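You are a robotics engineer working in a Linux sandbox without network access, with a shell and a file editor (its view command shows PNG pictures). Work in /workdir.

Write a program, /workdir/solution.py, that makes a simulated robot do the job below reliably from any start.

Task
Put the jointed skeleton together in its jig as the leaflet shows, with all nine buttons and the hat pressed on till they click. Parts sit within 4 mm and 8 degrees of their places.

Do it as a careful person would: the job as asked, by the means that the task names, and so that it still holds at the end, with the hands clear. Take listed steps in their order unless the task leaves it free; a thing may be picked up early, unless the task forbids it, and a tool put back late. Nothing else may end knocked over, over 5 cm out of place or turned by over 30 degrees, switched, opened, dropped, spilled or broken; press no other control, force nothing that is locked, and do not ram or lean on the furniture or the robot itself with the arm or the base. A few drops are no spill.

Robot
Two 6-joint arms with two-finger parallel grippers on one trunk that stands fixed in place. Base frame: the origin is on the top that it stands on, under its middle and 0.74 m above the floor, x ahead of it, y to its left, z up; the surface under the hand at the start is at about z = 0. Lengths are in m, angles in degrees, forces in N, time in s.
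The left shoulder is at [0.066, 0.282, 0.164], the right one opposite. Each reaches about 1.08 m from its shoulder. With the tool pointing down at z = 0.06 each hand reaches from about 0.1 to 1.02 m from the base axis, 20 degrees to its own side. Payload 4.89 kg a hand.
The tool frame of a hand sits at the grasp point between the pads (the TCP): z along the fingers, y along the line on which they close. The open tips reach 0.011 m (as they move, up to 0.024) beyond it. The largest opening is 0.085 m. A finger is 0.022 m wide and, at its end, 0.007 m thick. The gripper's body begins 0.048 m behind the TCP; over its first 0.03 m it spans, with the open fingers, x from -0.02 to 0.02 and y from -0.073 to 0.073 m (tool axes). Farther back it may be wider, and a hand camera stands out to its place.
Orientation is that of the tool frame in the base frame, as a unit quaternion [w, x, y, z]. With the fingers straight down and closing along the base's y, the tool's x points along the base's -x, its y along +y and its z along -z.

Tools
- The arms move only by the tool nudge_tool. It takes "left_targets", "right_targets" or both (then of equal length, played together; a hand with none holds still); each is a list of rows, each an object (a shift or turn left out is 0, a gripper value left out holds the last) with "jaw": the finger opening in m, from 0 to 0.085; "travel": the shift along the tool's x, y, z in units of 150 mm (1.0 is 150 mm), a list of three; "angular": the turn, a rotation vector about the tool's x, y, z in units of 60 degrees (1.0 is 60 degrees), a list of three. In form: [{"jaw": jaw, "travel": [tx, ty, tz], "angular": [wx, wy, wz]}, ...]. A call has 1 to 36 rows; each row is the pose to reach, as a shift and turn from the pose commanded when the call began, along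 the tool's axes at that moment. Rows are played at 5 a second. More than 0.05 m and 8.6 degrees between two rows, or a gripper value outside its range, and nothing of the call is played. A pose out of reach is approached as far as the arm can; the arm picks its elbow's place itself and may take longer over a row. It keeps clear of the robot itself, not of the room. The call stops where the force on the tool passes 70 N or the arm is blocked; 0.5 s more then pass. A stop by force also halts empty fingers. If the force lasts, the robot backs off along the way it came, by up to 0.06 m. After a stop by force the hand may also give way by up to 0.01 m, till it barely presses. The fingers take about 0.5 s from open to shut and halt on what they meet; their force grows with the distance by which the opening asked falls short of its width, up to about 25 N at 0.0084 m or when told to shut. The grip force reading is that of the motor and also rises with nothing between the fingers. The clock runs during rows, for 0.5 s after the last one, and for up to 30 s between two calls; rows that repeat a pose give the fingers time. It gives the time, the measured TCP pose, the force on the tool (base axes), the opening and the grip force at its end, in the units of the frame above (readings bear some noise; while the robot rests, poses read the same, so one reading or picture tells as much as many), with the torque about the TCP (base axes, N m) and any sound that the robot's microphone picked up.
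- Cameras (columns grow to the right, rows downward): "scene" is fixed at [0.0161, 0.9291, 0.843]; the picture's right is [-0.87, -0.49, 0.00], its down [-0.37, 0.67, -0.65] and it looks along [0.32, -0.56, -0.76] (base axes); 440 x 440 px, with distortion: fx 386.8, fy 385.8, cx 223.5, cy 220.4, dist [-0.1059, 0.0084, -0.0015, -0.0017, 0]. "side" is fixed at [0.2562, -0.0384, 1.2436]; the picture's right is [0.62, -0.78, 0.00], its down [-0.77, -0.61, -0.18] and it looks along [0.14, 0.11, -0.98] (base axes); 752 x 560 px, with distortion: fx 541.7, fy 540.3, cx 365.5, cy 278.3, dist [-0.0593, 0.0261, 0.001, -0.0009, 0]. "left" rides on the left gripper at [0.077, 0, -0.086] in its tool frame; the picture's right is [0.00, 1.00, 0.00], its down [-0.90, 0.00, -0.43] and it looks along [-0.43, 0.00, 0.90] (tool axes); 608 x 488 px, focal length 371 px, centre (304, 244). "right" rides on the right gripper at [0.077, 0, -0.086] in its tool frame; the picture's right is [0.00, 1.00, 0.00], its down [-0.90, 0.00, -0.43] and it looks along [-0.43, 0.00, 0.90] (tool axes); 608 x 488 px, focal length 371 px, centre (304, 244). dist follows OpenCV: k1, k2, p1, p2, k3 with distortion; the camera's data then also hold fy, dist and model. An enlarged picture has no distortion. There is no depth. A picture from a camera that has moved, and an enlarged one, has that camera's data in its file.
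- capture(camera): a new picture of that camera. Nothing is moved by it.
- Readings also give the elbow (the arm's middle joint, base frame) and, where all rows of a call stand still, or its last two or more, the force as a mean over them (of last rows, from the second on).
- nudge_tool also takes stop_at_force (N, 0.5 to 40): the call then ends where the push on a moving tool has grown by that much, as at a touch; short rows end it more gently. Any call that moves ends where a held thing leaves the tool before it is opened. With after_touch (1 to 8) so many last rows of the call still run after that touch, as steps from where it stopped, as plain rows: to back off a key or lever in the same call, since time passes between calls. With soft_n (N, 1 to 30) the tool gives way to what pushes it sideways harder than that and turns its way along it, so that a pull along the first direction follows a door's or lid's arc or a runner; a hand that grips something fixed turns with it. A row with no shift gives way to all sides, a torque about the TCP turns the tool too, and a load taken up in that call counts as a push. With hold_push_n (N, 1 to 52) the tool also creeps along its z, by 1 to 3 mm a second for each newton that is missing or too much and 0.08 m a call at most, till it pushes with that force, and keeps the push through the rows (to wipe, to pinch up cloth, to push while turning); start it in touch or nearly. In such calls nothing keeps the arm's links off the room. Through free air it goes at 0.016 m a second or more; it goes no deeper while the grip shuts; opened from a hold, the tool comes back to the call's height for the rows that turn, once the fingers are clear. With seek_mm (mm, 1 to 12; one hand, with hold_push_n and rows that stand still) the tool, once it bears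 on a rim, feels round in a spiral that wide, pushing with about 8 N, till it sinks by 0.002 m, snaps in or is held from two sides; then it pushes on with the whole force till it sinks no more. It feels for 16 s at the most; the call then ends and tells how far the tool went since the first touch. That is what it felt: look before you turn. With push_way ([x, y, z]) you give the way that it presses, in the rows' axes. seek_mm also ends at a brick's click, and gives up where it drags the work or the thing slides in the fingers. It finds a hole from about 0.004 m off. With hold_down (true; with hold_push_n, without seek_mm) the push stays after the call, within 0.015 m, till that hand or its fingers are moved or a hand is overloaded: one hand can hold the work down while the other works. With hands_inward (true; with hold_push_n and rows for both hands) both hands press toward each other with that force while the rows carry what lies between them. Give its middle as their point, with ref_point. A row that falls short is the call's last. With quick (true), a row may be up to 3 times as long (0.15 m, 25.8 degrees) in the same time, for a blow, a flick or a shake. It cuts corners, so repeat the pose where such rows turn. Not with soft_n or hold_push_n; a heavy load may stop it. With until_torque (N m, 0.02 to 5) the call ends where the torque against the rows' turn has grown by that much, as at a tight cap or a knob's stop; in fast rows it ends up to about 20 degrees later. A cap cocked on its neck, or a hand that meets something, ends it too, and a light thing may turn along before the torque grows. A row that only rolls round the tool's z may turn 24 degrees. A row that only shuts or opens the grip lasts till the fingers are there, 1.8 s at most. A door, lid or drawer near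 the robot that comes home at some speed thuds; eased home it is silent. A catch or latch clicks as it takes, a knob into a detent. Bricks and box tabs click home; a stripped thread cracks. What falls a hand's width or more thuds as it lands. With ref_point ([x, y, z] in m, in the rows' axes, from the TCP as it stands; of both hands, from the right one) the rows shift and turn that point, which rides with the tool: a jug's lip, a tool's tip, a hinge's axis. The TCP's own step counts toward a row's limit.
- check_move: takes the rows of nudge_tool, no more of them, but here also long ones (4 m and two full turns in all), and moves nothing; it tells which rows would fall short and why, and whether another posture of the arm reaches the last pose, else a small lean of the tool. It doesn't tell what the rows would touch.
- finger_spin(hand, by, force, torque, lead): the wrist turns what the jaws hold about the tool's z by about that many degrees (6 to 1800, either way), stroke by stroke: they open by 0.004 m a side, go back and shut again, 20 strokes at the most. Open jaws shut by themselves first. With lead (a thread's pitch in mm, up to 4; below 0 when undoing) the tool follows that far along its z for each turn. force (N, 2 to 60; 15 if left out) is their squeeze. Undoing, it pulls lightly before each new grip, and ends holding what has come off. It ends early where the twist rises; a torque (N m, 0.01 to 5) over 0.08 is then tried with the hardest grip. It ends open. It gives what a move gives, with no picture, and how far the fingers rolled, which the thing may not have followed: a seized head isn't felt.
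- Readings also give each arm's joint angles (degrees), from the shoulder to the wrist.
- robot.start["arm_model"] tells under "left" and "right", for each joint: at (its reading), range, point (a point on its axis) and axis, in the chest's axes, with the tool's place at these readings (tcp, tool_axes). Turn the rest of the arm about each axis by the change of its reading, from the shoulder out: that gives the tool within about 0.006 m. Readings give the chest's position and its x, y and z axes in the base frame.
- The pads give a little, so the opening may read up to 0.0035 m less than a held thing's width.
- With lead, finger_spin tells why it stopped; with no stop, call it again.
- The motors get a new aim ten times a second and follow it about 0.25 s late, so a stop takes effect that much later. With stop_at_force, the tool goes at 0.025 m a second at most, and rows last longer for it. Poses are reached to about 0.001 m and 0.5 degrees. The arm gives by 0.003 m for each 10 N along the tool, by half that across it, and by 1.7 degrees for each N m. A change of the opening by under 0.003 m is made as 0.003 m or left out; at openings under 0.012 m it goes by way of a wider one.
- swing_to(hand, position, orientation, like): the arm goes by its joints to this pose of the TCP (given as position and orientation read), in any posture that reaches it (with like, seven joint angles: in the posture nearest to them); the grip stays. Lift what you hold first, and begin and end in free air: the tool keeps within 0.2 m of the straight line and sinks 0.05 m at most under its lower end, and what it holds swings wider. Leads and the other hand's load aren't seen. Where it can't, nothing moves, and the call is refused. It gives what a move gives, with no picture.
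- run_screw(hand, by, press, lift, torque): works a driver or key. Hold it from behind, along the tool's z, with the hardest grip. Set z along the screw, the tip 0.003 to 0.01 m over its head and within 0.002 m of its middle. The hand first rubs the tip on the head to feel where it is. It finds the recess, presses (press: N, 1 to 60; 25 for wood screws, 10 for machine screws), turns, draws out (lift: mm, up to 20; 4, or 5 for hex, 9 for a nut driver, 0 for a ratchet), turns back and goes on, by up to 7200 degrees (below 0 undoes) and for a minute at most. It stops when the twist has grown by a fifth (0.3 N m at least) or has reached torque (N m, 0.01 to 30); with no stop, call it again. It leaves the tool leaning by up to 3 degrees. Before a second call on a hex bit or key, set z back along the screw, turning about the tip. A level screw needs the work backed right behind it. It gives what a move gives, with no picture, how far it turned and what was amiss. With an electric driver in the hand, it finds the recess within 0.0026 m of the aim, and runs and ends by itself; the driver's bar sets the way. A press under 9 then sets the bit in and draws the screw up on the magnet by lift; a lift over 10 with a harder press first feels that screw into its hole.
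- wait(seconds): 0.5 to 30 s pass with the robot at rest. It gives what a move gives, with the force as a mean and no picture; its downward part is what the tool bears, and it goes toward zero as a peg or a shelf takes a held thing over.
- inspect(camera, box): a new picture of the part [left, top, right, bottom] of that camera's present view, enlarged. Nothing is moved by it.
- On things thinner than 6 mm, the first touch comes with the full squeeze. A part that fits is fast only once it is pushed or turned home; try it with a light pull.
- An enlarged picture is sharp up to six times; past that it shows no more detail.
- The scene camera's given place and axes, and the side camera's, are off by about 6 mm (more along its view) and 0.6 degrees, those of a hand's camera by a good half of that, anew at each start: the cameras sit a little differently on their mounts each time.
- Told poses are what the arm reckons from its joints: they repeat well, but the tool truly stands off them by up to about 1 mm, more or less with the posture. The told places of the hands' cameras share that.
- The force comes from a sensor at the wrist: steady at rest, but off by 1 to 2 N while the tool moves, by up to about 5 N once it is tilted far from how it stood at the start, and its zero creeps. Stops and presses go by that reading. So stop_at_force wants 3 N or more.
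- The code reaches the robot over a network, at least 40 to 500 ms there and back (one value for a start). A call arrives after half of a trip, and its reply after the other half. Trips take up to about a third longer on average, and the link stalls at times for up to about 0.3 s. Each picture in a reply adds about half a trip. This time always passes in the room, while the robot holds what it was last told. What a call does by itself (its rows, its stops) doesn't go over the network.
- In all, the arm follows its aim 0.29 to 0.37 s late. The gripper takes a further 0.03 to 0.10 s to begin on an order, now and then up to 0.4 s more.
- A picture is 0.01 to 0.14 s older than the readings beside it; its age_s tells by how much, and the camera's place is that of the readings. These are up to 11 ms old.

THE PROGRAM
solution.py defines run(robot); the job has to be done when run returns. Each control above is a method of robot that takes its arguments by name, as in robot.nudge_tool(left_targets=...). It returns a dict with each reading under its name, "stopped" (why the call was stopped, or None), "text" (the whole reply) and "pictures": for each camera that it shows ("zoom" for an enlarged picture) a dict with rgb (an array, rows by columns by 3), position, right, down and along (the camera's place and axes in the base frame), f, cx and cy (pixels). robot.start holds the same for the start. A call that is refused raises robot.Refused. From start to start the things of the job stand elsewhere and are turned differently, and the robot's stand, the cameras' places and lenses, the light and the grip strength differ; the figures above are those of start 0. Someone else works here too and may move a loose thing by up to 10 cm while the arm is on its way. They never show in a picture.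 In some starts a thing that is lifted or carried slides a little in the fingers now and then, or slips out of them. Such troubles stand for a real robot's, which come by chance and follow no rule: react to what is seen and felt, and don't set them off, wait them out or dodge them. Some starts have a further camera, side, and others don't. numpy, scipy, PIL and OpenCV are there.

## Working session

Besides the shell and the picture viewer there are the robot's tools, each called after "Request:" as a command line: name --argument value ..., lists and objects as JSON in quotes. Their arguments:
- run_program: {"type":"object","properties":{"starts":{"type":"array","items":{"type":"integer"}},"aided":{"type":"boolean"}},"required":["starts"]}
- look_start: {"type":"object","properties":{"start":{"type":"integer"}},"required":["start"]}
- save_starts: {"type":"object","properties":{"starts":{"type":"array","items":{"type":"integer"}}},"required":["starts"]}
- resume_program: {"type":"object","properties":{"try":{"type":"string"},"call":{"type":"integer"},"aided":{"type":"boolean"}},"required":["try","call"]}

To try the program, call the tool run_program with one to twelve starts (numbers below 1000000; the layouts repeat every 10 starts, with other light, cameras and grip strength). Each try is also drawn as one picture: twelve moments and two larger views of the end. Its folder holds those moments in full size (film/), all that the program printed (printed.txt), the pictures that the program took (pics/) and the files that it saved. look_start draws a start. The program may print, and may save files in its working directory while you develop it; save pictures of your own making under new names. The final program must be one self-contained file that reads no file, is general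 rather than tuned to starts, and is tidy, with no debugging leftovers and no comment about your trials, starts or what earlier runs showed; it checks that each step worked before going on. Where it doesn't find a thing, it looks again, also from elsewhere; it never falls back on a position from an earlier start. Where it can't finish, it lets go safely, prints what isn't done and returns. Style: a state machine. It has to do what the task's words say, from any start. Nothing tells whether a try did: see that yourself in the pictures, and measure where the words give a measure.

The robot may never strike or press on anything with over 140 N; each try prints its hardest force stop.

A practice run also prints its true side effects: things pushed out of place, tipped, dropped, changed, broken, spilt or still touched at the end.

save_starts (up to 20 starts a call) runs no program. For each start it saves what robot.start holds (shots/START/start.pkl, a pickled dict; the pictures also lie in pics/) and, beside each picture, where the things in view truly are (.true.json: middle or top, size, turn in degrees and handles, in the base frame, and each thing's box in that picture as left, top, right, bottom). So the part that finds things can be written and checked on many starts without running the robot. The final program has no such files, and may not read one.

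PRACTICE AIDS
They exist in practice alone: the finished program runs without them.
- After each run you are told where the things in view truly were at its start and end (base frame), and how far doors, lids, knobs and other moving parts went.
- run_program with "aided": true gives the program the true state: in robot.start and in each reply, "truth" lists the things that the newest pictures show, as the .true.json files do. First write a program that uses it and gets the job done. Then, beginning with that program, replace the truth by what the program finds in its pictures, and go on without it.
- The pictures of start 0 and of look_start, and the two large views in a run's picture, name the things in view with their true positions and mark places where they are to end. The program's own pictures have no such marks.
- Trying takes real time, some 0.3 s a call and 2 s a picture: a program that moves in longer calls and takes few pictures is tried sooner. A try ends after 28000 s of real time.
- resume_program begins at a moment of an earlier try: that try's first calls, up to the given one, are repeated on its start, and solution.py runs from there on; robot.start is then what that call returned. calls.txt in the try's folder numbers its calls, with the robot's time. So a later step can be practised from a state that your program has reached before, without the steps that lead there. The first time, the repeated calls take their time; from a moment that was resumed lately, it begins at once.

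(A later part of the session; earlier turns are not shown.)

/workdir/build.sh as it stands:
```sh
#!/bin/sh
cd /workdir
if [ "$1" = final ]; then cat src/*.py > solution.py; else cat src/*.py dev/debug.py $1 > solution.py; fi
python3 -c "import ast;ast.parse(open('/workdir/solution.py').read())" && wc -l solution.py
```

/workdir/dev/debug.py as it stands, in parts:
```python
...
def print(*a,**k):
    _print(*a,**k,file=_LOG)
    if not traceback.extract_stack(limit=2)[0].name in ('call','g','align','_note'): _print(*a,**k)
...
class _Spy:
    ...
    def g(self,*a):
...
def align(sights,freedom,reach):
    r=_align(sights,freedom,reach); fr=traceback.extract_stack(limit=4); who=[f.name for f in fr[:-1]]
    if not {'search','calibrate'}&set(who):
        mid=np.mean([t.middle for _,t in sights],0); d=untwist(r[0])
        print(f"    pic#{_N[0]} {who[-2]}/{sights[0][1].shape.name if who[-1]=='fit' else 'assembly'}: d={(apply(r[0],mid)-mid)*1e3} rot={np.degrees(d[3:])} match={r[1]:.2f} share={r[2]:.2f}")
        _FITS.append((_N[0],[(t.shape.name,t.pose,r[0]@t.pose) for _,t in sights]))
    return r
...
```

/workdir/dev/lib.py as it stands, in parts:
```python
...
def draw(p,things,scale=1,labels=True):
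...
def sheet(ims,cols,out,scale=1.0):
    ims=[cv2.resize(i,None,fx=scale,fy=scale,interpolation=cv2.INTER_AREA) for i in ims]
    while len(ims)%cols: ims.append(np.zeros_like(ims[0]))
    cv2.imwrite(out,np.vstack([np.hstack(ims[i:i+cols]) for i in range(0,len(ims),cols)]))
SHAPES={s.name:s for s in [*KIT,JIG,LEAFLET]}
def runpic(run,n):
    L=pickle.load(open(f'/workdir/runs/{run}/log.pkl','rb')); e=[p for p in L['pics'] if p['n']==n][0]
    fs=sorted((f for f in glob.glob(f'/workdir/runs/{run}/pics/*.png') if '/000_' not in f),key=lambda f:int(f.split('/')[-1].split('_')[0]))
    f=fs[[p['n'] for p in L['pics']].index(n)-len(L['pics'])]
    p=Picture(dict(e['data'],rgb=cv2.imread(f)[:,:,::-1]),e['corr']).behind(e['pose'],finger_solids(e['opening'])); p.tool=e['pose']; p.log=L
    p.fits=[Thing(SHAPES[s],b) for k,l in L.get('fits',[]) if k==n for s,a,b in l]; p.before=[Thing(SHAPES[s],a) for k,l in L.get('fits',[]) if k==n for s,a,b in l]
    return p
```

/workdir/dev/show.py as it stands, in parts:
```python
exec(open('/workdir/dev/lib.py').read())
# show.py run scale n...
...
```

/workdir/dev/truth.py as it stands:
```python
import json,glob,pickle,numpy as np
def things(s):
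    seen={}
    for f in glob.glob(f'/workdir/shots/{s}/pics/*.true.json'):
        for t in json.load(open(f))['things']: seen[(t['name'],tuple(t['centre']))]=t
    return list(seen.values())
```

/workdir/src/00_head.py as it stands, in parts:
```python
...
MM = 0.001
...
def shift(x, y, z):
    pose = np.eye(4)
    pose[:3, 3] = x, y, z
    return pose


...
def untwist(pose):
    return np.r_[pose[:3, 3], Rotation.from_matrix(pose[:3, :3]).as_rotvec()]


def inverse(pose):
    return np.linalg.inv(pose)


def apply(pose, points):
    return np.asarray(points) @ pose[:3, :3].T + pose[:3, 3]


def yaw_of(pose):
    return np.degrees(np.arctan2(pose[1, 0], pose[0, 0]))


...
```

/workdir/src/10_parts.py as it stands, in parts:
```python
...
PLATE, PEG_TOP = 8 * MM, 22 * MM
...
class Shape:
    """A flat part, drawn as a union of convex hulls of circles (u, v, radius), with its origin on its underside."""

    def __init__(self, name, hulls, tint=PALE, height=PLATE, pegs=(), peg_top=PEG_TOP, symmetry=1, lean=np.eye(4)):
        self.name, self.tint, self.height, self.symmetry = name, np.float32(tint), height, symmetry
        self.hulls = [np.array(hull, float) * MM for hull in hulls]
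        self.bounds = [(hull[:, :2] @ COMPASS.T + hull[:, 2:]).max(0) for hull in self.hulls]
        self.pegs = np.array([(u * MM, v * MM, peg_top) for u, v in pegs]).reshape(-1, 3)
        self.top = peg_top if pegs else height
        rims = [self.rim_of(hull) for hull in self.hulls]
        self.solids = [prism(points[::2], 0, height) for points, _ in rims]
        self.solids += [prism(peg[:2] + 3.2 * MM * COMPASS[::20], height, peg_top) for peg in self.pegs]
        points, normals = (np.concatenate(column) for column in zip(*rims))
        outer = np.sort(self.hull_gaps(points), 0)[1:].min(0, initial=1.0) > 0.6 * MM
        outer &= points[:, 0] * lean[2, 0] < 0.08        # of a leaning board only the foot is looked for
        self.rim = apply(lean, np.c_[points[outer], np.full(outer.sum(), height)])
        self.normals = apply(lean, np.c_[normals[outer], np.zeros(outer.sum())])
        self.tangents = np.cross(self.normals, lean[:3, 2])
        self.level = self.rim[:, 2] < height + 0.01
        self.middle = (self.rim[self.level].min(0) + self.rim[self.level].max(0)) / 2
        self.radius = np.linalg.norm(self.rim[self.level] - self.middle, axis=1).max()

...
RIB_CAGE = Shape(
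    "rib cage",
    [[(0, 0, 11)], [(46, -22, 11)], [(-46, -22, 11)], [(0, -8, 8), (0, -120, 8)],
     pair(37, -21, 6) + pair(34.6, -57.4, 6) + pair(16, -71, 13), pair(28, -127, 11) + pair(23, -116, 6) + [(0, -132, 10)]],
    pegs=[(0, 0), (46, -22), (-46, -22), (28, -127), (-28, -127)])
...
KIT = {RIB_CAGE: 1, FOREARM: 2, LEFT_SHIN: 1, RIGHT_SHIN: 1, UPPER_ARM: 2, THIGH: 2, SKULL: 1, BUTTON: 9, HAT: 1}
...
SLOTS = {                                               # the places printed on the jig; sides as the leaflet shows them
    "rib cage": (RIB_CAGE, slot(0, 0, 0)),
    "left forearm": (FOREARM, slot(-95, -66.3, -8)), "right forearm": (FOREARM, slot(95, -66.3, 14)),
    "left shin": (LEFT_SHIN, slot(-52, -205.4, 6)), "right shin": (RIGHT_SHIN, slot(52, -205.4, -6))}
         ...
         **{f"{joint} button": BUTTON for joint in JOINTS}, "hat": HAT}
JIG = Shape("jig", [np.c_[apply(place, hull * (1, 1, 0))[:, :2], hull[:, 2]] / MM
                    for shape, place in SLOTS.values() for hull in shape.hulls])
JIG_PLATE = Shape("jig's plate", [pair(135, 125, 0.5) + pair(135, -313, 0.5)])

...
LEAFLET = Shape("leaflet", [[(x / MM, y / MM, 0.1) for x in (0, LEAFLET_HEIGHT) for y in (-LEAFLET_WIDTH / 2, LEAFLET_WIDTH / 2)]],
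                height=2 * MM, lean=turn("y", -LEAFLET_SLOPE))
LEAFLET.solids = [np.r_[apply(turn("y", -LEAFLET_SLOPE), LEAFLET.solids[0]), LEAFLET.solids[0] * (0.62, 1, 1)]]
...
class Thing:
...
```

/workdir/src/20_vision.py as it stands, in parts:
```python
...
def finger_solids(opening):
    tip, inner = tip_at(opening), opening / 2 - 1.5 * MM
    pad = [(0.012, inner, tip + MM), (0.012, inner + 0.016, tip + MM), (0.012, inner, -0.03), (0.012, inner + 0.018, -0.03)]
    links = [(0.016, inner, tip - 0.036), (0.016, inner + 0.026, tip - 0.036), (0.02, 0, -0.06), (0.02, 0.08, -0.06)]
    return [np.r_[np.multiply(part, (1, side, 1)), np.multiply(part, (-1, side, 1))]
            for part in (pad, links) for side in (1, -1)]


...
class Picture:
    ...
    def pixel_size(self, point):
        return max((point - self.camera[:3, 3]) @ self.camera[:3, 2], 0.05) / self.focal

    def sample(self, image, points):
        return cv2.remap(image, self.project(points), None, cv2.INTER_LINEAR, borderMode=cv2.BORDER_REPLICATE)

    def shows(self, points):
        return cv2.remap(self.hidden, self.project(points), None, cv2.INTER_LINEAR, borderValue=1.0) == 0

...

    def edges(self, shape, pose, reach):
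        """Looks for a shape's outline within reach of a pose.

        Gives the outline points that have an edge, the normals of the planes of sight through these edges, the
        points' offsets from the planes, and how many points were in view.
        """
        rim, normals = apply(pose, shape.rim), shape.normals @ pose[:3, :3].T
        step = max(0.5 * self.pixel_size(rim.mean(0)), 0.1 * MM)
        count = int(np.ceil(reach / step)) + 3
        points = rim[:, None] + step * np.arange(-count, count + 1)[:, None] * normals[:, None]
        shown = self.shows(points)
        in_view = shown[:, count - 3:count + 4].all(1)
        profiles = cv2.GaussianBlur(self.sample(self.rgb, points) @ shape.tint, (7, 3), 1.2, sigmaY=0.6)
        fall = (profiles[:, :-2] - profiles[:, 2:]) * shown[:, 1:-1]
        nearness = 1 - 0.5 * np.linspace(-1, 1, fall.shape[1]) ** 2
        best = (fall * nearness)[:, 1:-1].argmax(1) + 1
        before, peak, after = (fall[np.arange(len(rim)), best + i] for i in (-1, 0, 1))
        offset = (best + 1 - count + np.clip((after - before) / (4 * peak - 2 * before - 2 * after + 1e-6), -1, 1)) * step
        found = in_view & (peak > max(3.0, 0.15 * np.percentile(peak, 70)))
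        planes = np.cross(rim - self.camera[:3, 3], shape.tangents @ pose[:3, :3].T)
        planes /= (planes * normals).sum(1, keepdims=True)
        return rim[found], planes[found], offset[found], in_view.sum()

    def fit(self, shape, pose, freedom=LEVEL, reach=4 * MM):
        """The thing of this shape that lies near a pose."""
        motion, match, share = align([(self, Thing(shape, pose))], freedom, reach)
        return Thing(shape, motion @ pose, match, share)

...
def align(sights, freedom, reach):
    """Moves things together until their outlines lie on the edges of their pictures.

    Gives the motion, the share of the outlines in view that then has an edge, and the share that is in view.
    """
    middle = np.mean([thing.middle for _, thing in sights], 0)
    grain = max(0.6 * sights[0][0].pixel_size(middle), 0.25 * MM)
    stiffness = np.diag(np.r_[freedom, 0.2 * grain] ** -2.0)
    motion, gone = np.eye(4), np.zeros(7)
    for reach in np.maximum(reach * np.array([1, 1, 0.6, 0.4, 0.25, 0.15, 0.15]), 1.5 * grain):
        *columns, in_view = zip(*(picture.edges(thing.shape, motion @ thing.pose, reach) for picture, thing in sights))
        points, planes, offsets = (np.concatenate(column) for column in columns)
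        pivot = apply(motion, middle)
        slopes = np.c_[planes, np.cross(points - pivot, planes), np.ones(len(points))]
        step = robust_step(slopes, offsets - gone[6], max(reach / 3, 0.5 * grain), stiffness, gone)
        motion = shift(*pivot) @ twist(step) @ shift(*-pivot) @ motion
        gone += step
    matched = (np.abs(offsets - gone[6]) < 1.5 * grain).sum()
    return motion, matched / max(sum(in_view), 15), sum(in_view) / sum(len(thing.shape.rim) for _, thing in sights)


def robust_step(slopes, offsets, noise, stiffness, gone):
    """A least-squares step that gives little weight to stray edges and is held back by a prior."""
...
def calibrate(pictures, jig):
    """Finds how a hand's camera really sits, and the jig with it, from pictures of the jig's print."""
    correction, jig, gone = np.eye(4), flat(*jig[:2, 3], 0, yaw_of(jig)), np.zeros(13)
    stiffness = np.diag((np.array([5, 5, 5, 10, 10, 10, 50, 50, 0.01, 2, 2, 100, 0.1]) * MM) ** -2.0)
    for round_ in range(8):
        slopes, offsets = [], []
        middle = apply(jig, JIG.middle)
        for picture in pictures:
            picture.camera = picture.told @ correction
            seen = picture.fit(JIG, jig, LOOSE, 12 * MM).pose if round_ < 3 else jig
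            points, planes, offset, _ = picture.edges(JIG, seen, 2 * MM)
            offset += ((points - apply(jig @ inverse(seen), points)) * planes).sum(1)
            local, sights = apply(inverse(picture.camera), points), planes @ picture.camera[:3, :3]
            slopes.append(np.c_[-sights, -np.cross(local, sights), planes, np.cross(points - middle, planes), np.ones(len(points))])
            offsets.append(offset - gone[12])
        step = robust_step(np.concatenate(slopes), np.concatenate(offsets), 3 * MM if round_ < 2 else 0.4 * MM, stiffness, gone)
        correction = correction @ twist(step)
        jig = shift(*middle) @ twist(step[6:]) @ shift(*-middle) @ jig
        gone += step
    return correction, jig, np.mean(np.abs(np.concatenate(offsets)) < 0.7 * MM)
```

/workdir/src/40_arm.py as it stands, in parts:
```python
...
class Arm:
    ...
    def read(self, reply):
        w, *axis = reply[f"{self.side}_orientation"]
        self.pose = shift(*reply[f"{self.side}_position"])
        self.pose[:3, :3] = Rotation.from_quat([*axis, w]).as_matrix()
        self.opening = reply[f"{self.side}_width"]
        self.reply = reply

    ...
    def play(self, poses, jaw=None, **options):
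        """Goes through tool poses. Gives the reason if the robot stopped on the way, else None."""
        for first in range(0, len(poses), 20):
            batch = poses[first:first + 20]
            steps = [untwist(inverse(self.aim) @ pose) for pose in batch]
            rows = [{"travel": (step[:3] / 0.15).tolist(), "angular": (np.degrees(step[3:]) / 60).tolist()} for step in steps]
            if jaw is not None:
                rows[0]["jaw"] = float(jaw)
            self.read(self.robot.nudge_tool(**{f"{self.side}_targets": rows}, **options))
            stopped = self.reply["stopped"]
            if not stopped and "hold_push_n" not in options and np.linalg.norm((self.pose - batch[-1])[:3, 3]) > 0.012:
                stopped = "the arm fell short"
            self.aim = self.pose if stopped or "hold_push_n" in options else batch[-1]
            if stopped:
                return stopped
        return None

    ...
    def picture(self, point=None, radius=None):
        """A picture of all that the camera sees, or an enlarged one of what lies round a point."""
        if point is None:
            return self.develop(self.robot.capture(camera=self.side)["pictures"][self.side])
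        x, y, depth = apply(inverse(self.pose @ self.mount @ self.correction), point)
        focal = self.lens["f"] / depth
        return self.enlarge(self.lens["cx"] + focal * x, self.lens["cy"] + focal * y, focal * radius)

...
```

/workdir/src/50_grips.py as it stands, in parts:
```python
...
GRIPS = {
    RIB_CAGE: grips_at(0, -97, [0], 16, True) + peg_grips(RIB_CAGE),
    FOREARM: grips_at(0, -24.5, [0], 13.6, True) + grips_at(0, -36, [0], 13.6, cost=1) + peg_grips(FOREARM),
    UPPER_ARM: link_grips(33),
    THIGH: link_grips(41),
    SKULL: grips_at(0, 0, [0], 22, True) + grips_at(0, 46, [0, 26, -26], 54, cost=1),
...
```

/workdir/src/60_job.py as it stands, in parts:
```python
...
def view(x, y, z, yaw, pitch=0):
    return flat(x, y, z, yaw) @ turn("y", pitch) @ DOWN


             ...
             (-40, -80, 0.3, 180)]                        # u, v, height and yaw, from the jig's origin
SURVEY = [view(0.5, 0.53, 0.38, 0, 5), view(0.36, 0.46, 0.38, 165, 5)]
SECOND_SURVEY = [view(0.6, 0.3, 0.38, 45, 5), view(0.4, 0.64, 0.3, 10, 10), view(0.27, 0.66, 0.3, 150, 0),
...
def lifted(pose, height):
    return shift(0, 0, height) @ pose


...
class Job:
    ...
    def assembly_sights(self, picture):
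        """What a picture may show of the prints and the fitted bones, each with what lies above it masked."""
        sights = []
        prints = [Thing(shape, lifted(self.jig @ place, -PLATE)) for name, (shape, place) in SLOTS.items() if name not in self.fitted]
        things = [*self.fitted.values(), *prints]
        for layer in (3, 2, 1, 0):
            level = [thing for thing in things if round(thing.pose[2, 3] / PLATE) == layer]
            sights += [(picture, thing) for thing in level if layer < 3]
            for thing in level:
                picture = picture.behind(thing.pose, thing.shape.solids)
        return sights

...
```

View /tmp/g.png

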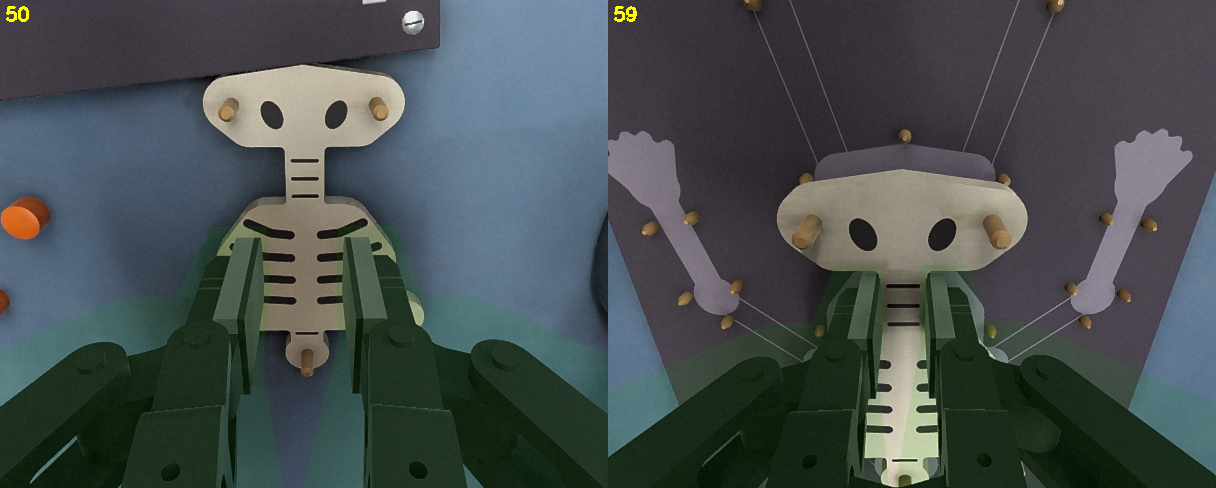

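```bash
cd /workdir; python3 - <<'E'
s=open('src/10_parts.py').read()
s=s.replace("symmetry=1, lean=np.eye(4)):","symmetry=1, printed=False,\n                 lean=np.eye(4)):")
s=s.replace("        self.hulls = [np.array(hull","        self.wall = 0 if printed else height\n        self.hulls = [np.array(hull")
a=s.index('JIG = Shape'); b=s.index('JIG_PLATE')
s=s[:a]+'''

def jig_print(*names):
    hulls = [np.c_[apply(SLOTS[name][1], hull * (1, 1, 0))[:, :2], hull[:, 2]] for name in names for hull in SLOTS[name][0].hulls]
    return Shape("jig", [hull / MM for hull in hulls], printed=True)


JIG, PRINTS = jig_print(*SLOTS), {name: jig_print(name) for name in SLOTS}
'''+s[b:]
s=s.replace('height=2 * MM, lean=','height=2 * MM, printed=True, lean=')
open('src/10_parts.py','w').write(s)

s=open('src/20_vision.py').read()
a=s.index('        rim, normals = apply(pose, shape.rim), shape.normals @'); b=s.index('        nearness =')
s=s[:a]+'''        rim, normals = apply(pose, shape.rim), shape.normals @ pose[:3, :3].T
        step = max(0.5 * self.pixel_size(rim.mean(0)), 0.1 * MM)
        count = int(np.ceil(reach / step)) + 3
        points = rim[:, None] + step * np.arange(-count, count + 1)[:, None] * normals[:, None]
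        in_view = self.shows(points[:, count - 3:count + 4]).all(1)
        fall = self.fall(points, shape.tint)
        facing = (((self.camera[:3, 3] - rim) * normals).sum(1) > 0) & (shape.wall > 0)
        fall[facing] += self.fall(points - shape.wall * pose[:3, 2], shape.tint)[facing]
'''+s[b:]
s=s.replace('''    def edges(self, shape, pose, reach):
        """Looks for a shape's outline within reach of a pose.

        Gives the outline points that have an edge, the normals of the planes of sight through these edges, the
        points' offsets from the planes, and how many points were in view.
''','''    def fall(self, points, tint):
        """How steeply a tint falls off along each row of points."""
        profiles = cv2.GaussianBlur(self.sample(self.rgb, points) @ tint, (7, 3), 1.2, sigmaY=0.6)
        return np.maximum(profiles[:, :-2] - profiles[:, 2:], 0) * self.shows(points[:, 1:-1])

    def edges(self, shape, pose, reach):
        """Looks for a shape's outline within reach of a pose. A wall that faces the camera shows two edges.

        Gives the outline points that have an edge, the normals of the planes of sight through these edges, the
        points' offsets from the planes, which of them face the camera, and how many points were in view.
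''')
s=s.replace("return rim[found], planes[found], offset[found], in_view.sum()","return rim[found], planes[found], offset[found], facing[found], in_view.sum()")
s=s.replace("points, planes, offsets = (np.concatenate(column) for column in columns)","points, planes, offsets, facing = (np.concatenate(column) for column in columns)")
s=s.replace("step = robust_step(slopes, offsets - gone[6], max(reach / 3, 0.5 * grain), stiffness, gone)","step = robust_step(slopes, offsets - gone[6], max(reach / 3, 0.5 * grain) * (1 + facing), stiffness, gone)")
s=s.replace("points, planes, offset, _ = picture.edges","points, planes, offset, *_ = picture.edges")
s=s.replace('''    pad = [(0.012, inner, tip + MM), (0.012, inner + 0.016, tip + MM), (0.012, inner, -0.03), (0.012, inner + 0.018, -0.03)]
    links = [(0.016, inner, tip - 0.036), (0.016, inner + 0.026, tip - 0.036), (0.02, 0, -0.06), (0.02, 0.08, -0.06)]
    return [np.r_[np.multiply(part, (1, side, 1)), np.multiply(part, (-1, side, 1))]
            for part in (pad, links) for side in (1, -1)]
''','''    pad = [(0.012, inner, tip + MM), (0.012, inner + 0.011, tip + MM), (0.012, inner + 0.017, tip - 0.016),
           (0.012, inner, tip - 0.04), (0.012, inner + 0.018, tip - 0.04)]
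    link = [(0.016, inner + 0.001, tip - 0.036), (0.013, inner + 0.036, tip - 0.04), (0.02, 0.006, -0.06), (0.012, 0.075, -0.065)]
    return [np.r_[np.multiply(part, (1, side, 1)), np.multiply(part, (-1, side, 1))]
            for part in (pad, link) for side in (1, -1)]
''')
open('src/20_vision.py','w').write(s)
s=open('src/60_job.py').read()
s=s.replace("prints = [Thing(shape, lifted(self.jig @ place, -PLATE)) for name, (shape, place) in SLOTS.items() if name not in self.fitted]","prints = [Thing(shape, self.jig) for name, shape in PRINTS.items() if name not in self.fitted]")
open('src/60_job.py','w').write(s)
s=open('dev/debug.py').read()
s=s.replace("[(t.shape.name,t.pose,r[0]@t.pose) for _,t in sights]","[(next((k+' print' for k,v in PRINTS.items() if v is t.shape),t.shape.name),t.pose,r[0]@t.pose) for _,t in sights]")
open('dev/debug.py','w').write(s)
s=open('dev/lib.py').read()
s=s.replace("SHAPES={s.name:s for s in [*KIT,JIG,LEAFLET]}","SHAPES={s.name:s for s in [*KIT,JIG,LEAFLET]}|{k+' print':v for k,v in PRINTS.items()}")
open('dev/lib.py','w').write(s)
E
cat > /tmp/t.py <<'E'
exec(open('/workdir/dev/lib.py').read())
np.set_printoptions(suppress=True,precision=2,linewidth=200)
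p=runpic('011_start0',59); g=[g for g in GRIPS[RIB_CAGE] if g.direct]
ims=[]
for h in g:
    pose=p.tool@inverse(h.hold)
    if abs(yaw_of(pose))<20:
      for dv in (0,-3,3):
        t=p.fit(RIB_CAGE,pose@shift(0,dv*MM,0),np.array([4,4,1,30,30,50])*MM,4*MM); print((t.middle-apply(pose,RIB_CAGE.middle))*1e3,np.degrees(untwist(t.pose@inverse(pose))[3:]),t.match,t.share)
      ims.append(draw(p,[t]))
q=runpic('011_start0',[e['n'] for e in p.log['pics']][-3]); ims.append(draw(q,[]))
sheet(ims,2,'/tmp/g.png')
E
python3 /tmp/t.py
```

```text
[-0.59 -0.69 -0.92] [ 0.12  0.14 -0.02] 0.9722222222222222 0.3163444639718805
[-0.59 -0.69 -0.92] [ 0.12  0.15 -0.02] 0.9722222222222222 0.3163444639718805
[-0.59 -0.69 -0.93] [ 0.12  0.15 -0.02] 0.9722222222222222 0.3163444639718805
```

View /tmp/g.png

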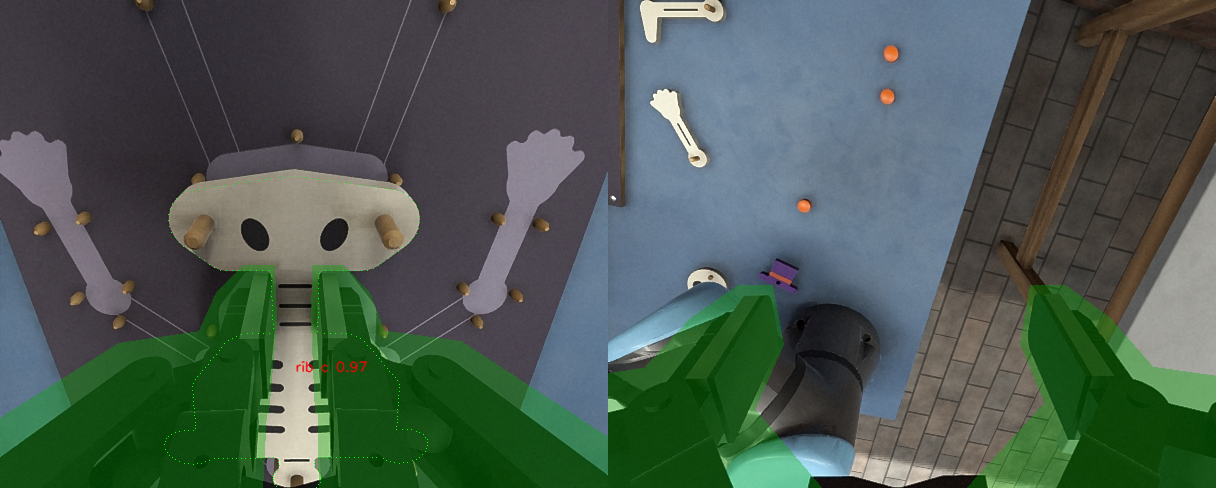

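```bash
cd /workdir; python3 - <<'E'
s=open('src/20_vision.py').read()
s=s.replace("(0.013, inner + 0.036, tip - 0.04), (0.02, 0.006, -0.06), (0.012, 0.075, -0.065)]","(0.012, inner + 0.031, tip - 0.042), (0.02, 0.006, -0.06), (0.01, 0.07, -0.07)]")
open('src/20_vision.py','w').write(s)
s=open('src/60_job.py').read()
s=s.replace("SURVEY = [view(0.5, 0.53, 0.38, 0, 5), view(0.36, 0.46, 0.38, 165, 5)]","SURVEY = [view(0.2, 0.17, 0.36, -140, 10), view(0.5, 0.53, 0.38, 0, 5), view(0.36, 0.46, 0.38, 165, 5)]")
open('src/60_job.py','w').write(s)
E
./build.sh
```

```text
1212 solution.py
```

Request:
run_program --starts '[0]'

```text
start 0: the program ran to its end; ended at 458 s after 211 calls; force stops 0; side effects: sk thigh b is still touched; picture: runs/012_start0/film.png
truly, at the start (base frame, m): rib cage middle [0.269, 0.396, 0.011], turned -6.0 degrees; forearm bone middle [0.138, 0.618, 0.011], turned 120.0 degrees; shin bone middle [0.584, 0.629, 0.011], turned -100.0 degrees; forearm bone middle [0.328, -0.19, 0.011], turned 125.0 degrees; shin bone middle [0.445, -0.187, 0.011], turned -165.0 degrees; skull middle [0.105, -0.23, 0.007], turned -104.0 degrees; upper arm bone middle [0.34, 0.672, 0.004], turned 147.0 degrees; thigh bone middle [0.605, 0.53, 0.004], turned 122.0 degrees; upper arm bone middle [0.666, -0.343, 0.004], turned 1.0 degrees; thigh bone middle [0.639, -0.139, 0.004], turned -11.0 degrees; orange button middle [0.39, 0.371, 0.006], turned 164.0 degrees; orange button middle [0.427, 0.415, 0.006], turned 71.0 degrees; orange button middle [0.592, 0.46, 0.006], turned 11.0 degrees; orange button middle [0.449, 0.513, 0.006], turned -9.0 degrees; orange button middle [0.472, -0.414, 0.006], turned -11.0 degrees; orange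 button middle [0.272, -0.347, 0.006], turned -72.0 degrees
truly, at the end (base frame, m): rib cage middle [0.344, 0.128, 0.02], turned 0.0 degrees; forearm bone middle [0.449, 0.093, 0.02], turned 14.0 degrees; shin bone middle [0.287, -0.047, 0.02], turned 6.0 degrees; forearm bone middle [0.245, 0.091, 0.02], turned -8.0 degrees; shin bone middle [0.404, -0.046, 0.02], turned -6.0 degrees; skull middle [0.105, -0.23, 0.007], turned -104.0 degrees; upper arm bone middle [0.274, 0.149, 0.021], turned 133.0 degrees; thigh bone middle [0.605, 0.53, 0.004], turned 122.0 degrees; upper arm bone middle [0.415, 0.149, 0.021], turned 49.0 degrees; thigh bone middle [0.305, 0.027, 0.021], turned -16.0 degrees; orange button middle [0.39, 0.371, 0.006], turned 164.0 degrees; orange button middle [0.427, 0.415, 0.006], turned 71.0 degrees; orange button middle [0.592, 0.46, 0.006], turned 11.0 degrees; orange button middle [0.449, 0.513, 0.006], turned -9.0 degrees; orange button middle [0.472, -0.414, 0.006], turned -11.0 degrees; orange button middle [0.272, -0.347, 0.006], turned -72.0 degrees
left thigh: the part doesn't go down on its seat
END clock 458.1 calls 211 pics 43 355s
```

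```bash
cd /workdir; cut -c1-215 runs/012_start0/log.txt | sed "s/{'stop_at_force': \([0-9]*\)}/f\1/; s/nudge_tool //; s/stopped in row \([0-9]*\) ([a-z]* hand): the force on the tool changed.*/TOUCH \1/"
```

```text
    pic#18 survey/leaflet: d=[-7.26  3.25 -4.27] rot=[-0.12  0.54 -0.1 ] match=1.00 share=1.00
    pic#41 survey/leaflet: d=[-1.05  0.48 -3.06] rot=[0.01 0.07 0.33] match=1.00 share=0.99
survey 151.1 121s jig (343.5,194.0,0.0 y0.2 t0.0) leaflet (551.2,180.2,0.0 y-0.0 t0.0) [('left', array([ 4.76, -3.6 ,  0.46, 10.46, -3.17,  0.79])), ('right', array([ 1.96,  2.16, -1.55, -4.51,  8.71,  1.91]))]
  counts complete
[151.1s #48 121s] rib cage: right at (276.1,461.8,-0.2 y-6.4 t0.0) direct=True lean=0 idle=160.0 cost=1.5
    pic#52 approach/rib cage: d=[-0.98 -0.87 -1.02] rot=[-0.03  0.01  0.26] match=0.98 share=0.61
    #57 r n=5 f7 -> p=[264.9 364.7  24.4] F=[0.0, -1.0, 0.5] w=0.0232  
    pic#61 carry/rib cage: d=[ 0.16  0.41 -1.29] rot=[-0.19  0.14  0.08] match=0.99 share=0.31
    pic#61 carry/assembly: d=[ 0.31  0.12 -0.05] rot=[ 0.02  0.03 -0.  ] match=0.93 share=0.35
    #66 r n=6 f10 -> p=[344.2  96.9  33.8] F=[0.2, -0.3, 1.1] w=0.0161  
    pic#69 check/assembly: d=[ 0.06 -0.15  0.08] rot=[ 0.03  0.03 -0.01] match=0.93 share=0.33
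    pic#69 check/rib cage: d=[-0.27  0.3  -0.22] rot=[-0.08  0.06  0.04] match=0.98 share=0.60
[195.8s #69 153s] left forearm: right at (297.3,-208.5,0.1 y125.2 t0.0) direct=True lean=0 idle=60.0 cost=0.4
    pic#72 approach/forearm: d=[-0.19 -1.74 -0.25] rot=[-0.    0.01  0.37] match=0.93 share=0.85
    #74 r n=5 f7 -> p=[ 317.4 -195.8   25.5] F=[0.8, 0.0, 0.0] w=0.0199  
    pic#78 carry/forearm: d=[-0.09  0.1  -0.2 ] rot=[ 0.21 -0.02  0.49] match=0.97 share=0.30
    pic#78 carry/assembly: d=[0.06 0.3  0.03] rot=[-0.04 -0.01 -0.01] match=0.96 share=0.38
    #80 r n=6 f10 -> p=[246.  102.8  34.1] F=[-0.6, -1.5, 6.2] w=0.0137  
    pic#83 check/assembly: d=[ 0.33  0.07 -0.04] rot=[0.   0.02 0.03] match=0.98 share=0.42
    pic#83 check/forearm: d=[ 0.2  -0.35  0.82] rot=[0.08 0.1  0.04] match=0.93 share=0.85
[223.9s #83 178s] right forearm: left at (108.2,600.2,0.0 y120.2 t0.0) direct=False lean=15 idle=60.0 cost=11.0
    pic#87 approach/forearm: d=[-1.78  0.05 -0.2 ] rot=[-0.    0.   -0.02] match=0.97 share=0.82
    #89 l n=5 f7 -> p=[129.4 614.1  27.3] F=[0.3, -0.1, 0.1] w=0.0211  
    #94 l n=6 f4 -> p=[257.4 652.2  27.2] F=[0.0, -0.2, -0.2] w=0.0137 {'stopped in row 6 (left hand)': "the force on the tool changed by as much as was asked; the commanded pose now lie
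[252.4s #96 198s] right forearm: left at (250.8,625.4,0.0 y165.2 t0.0) direct=True lean=0 idle=60.0 cost=0.3
    pic#98 approach/forearm: d=[-0.99  1.78 -0.34] rot=[-0.01  0.   -0.31] match=0.97 share=0.83
    #101 l n=5 f7 -> p=[255.5 651.1  25.9] F=[0.4, 0.0, 0.1] w=0.0204  
    pic#106 carry/forearm: d=[-0.36  0.76 -0.42] rot=[-0.14 -0.06 -0.52] match=0.97 share=0.30
    pic#106 carry/assembly: d=[ 0.2   0.03 -0.17] rot=[ 0.06 -0.02 -0.26] match=0.97 share=0.30
    #111 l n=6 f10 -> p=[446.6 103.4  34.7] F=[-0.3, 0.3, 5.3] w=0.0137  
    pic#114 check/assembly: d=[ 0.14 -0.04  0.  ] rot=[ 0.06 -0.03 -0.25] match=0.97 share=0.41
    pic#114 check/forearm: d=[0.61 0.21 0.89] rot=[ 0.11 -0.13  0.21] match=0.96 share=0.86
[281.9s #114 222s] left shin: left at (614.1,613.6,-0.2 y-99.9 t0.0) direct=True lean=0 idle=60.0 cost=0.8
    pic#116 approach/left shin: d=[ 0.33  0.59 -0.47] rot=[0.   0.01 0.13] match=1.00 share=0.98
    #121 l n=5 f7 -> p=[587.  618.3  25.1] F=[0.1, 0.4, -0.2] w=0.0208  
    pic#126 carry/left shin: d=[-0.18  1.5  -0.72] rot=[-0.26  0.08 -0.17] match=0.95 share=0.54
    pic#126 carry/assembly: d=[ 0.37  0.11 -0.16] rot=[-0.02  0.01 -0.25] match=0.98 share=0.21
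    #131 l n=6 f10 -> p=[296.4 -41.1  34.1] F=[-0.1, 1.5, 4.9] w=0.0137  
    pic#134 check/assembly: d=[ 0.37  0.19 -0.35] rot=[-0.    0.01 -0.22] match=0.93 share=0.27
    pic#134 check/left shin: d=[ 0.45 -0.59  0.15] rot=[-0.11 -0.49  0.18] match=0.99 share=0.95
[317.2s #134 246s] right shin: left at (462.4,-216.2,-0.1 y-165.1 t0.0) direct=True lean=0 idle=60.0 cost=0.9
    pic#137 approach/right shin: d=[ 0.48 -0.72 -0.53] rot=[0.01 0.   0.03] match=0.99 share=0.97
    #142 l n=5 f7 -> p=[ 456.1 -189.6   25.2] F=[0.9, -0.5, 0.1] w=0.0208  
    pic#147 carry/right shin: d=[-1.35  0.95 -0.71] rot=[-0.4   0.51 -0.08] match=0.95 share=0.54
    pic#147 carry/assembly: d=[ 0.37  0.34 -0.13] rot=[-0.04 -0.   -0.24] match=0.96 share=0.29
    #152 l n=6 f10 -> p=[394.7 -39.8  34.2] F=[-0.9, 1.8, 5.8] w=0.0137  
    pic#155 check/assembly: d=[ 0.15  0.63 -0.53] rot=[-0.06  0.04 -0.22] match=0.94 share=0.36
    pic#155 check/right shin: d=[0.87 0.26 0.4 ] rot=[-0.05  0.2  -0.08] match=0.99 share=0.95
[354.7s #155 272s] left upper arm: left at (339.8,671.8,-0.0 y146.4 t0.0) direct=True lean=0 idle=60.0 cost=0.4
    pic#158 approach/upper arm: d=[-0.85  0.63 -0.56] rot=[-0.01  0.01  0.05] match=1.00 share=0.93
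    #163 l n=5 f7 -> p=[339.2 672.1  25.4] F=[0.6, -0.2, 0.2] w=0.0208  
    pic#167 carry/upper arm: d=[-0.17  0.51 -0.7 ] rot=[-0.27  0.29 -0.26] match=0.95 share=0.40
    pic#167 carry/assembly: d=[ 0.29  0.24 -0.05] rot=[ 0.02  0.07 -0.16] match=0.95 share=0.36
    #172 l n=8 f10 -> p=[274.2 149.1  42.4] F=[0.5, -0.3, 0.9] w=0.0137 {'stopped in row 8 (left hand)': "the force on the tool changed by as much as was asked; the commanded pose now li
    pic#175 check/assembly: d=[ 0.39  0.31 -0.33] rot=[ 0.05  0.04 -0.13] match=0.94 share=0.48
    pic#175 check/upper arm: d=[-0.01 -0.08  0.48] rot=[-0.02  0.46  0.12] match=0.98 share=0.95
[390.4s #175 303s] right upper arm: right at (665.0,-341.5,0.0 y1.7 t0.0) direct=True lean=0 idle=60.0 cost=2.0
    pic#178 approach/upper arm: d=[ 0.73 -0.47 -0.49] rot=[ 0.01  0.   -0.12] match=1.00 share=1.00
    #183 r n=5 f7 -> p=[ 666.1 -342.6   25. ] F=[0.6, -0.2, -0.1] w=0.0208  
    pic#187 carry/upper arm: d=[ 0.19 -0.1  -0.54] rot=[0.33 0.21 0.17] match=1.00 share=0.41
    pic#187 carry/assembly: d=[ 0.19 -0.29  0.08] rot=[-0.01  0.01  0.06] match=0.98 share=0.31
    #192 r n=8 f10 -> p=[414.5 149.7  41.7] F=[0.2, -1.5, 5.1] w=0.0137  
    pic#195 check/assembly: d=[ 0.35 -0.46  0.03] rot=[0.01 0.02 0.01] match=0.97 share=0.43
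    pic#195 check/upper arm: d=[-0.25  0.07  0.76] rot=[0.17 0.46 0.19] match=0.94 share=1.00
[428.5s #195 332s] left thigh: right at (637.3,-137.2,0.0 y169.4 t0.0) direct=True lean=0 idle=60.0 cost=1.0
    pic#198 approach/thigh: d=[ 0.77 -1.23 -0.66] rot=[-0.01  0.    0.16] match=1.00 share=1.00
    #203 r n=5 f7 -> p=[ 638.2 -139.2   24.9] F=[0.5, -0.6, 0.6] w=0.0208  
    pic#207 carry/thigh: d=[-0.34  0.    0.4 ] rot=[ 1.79 -0.65  0.02] match=0.86 share=0.43
    pic#207 carry/assembly: d=[-0.47 -0.06 -0.31] rot=[0.   0.07 0.1 ] match=0.94 share=0.30
    #211 r n=8 f10 -> p=[304.6  27.4  41.7] F=[0.0, -0.4, 1.2] w=0.0137 {'stopped in row 8 (right hand)': "the force on the tool changed by as much as was asked; the commanded pose now l
left thigh: the part doesn't go down on its seat
END clock 458.1 calls 211 pics 43 355s
```

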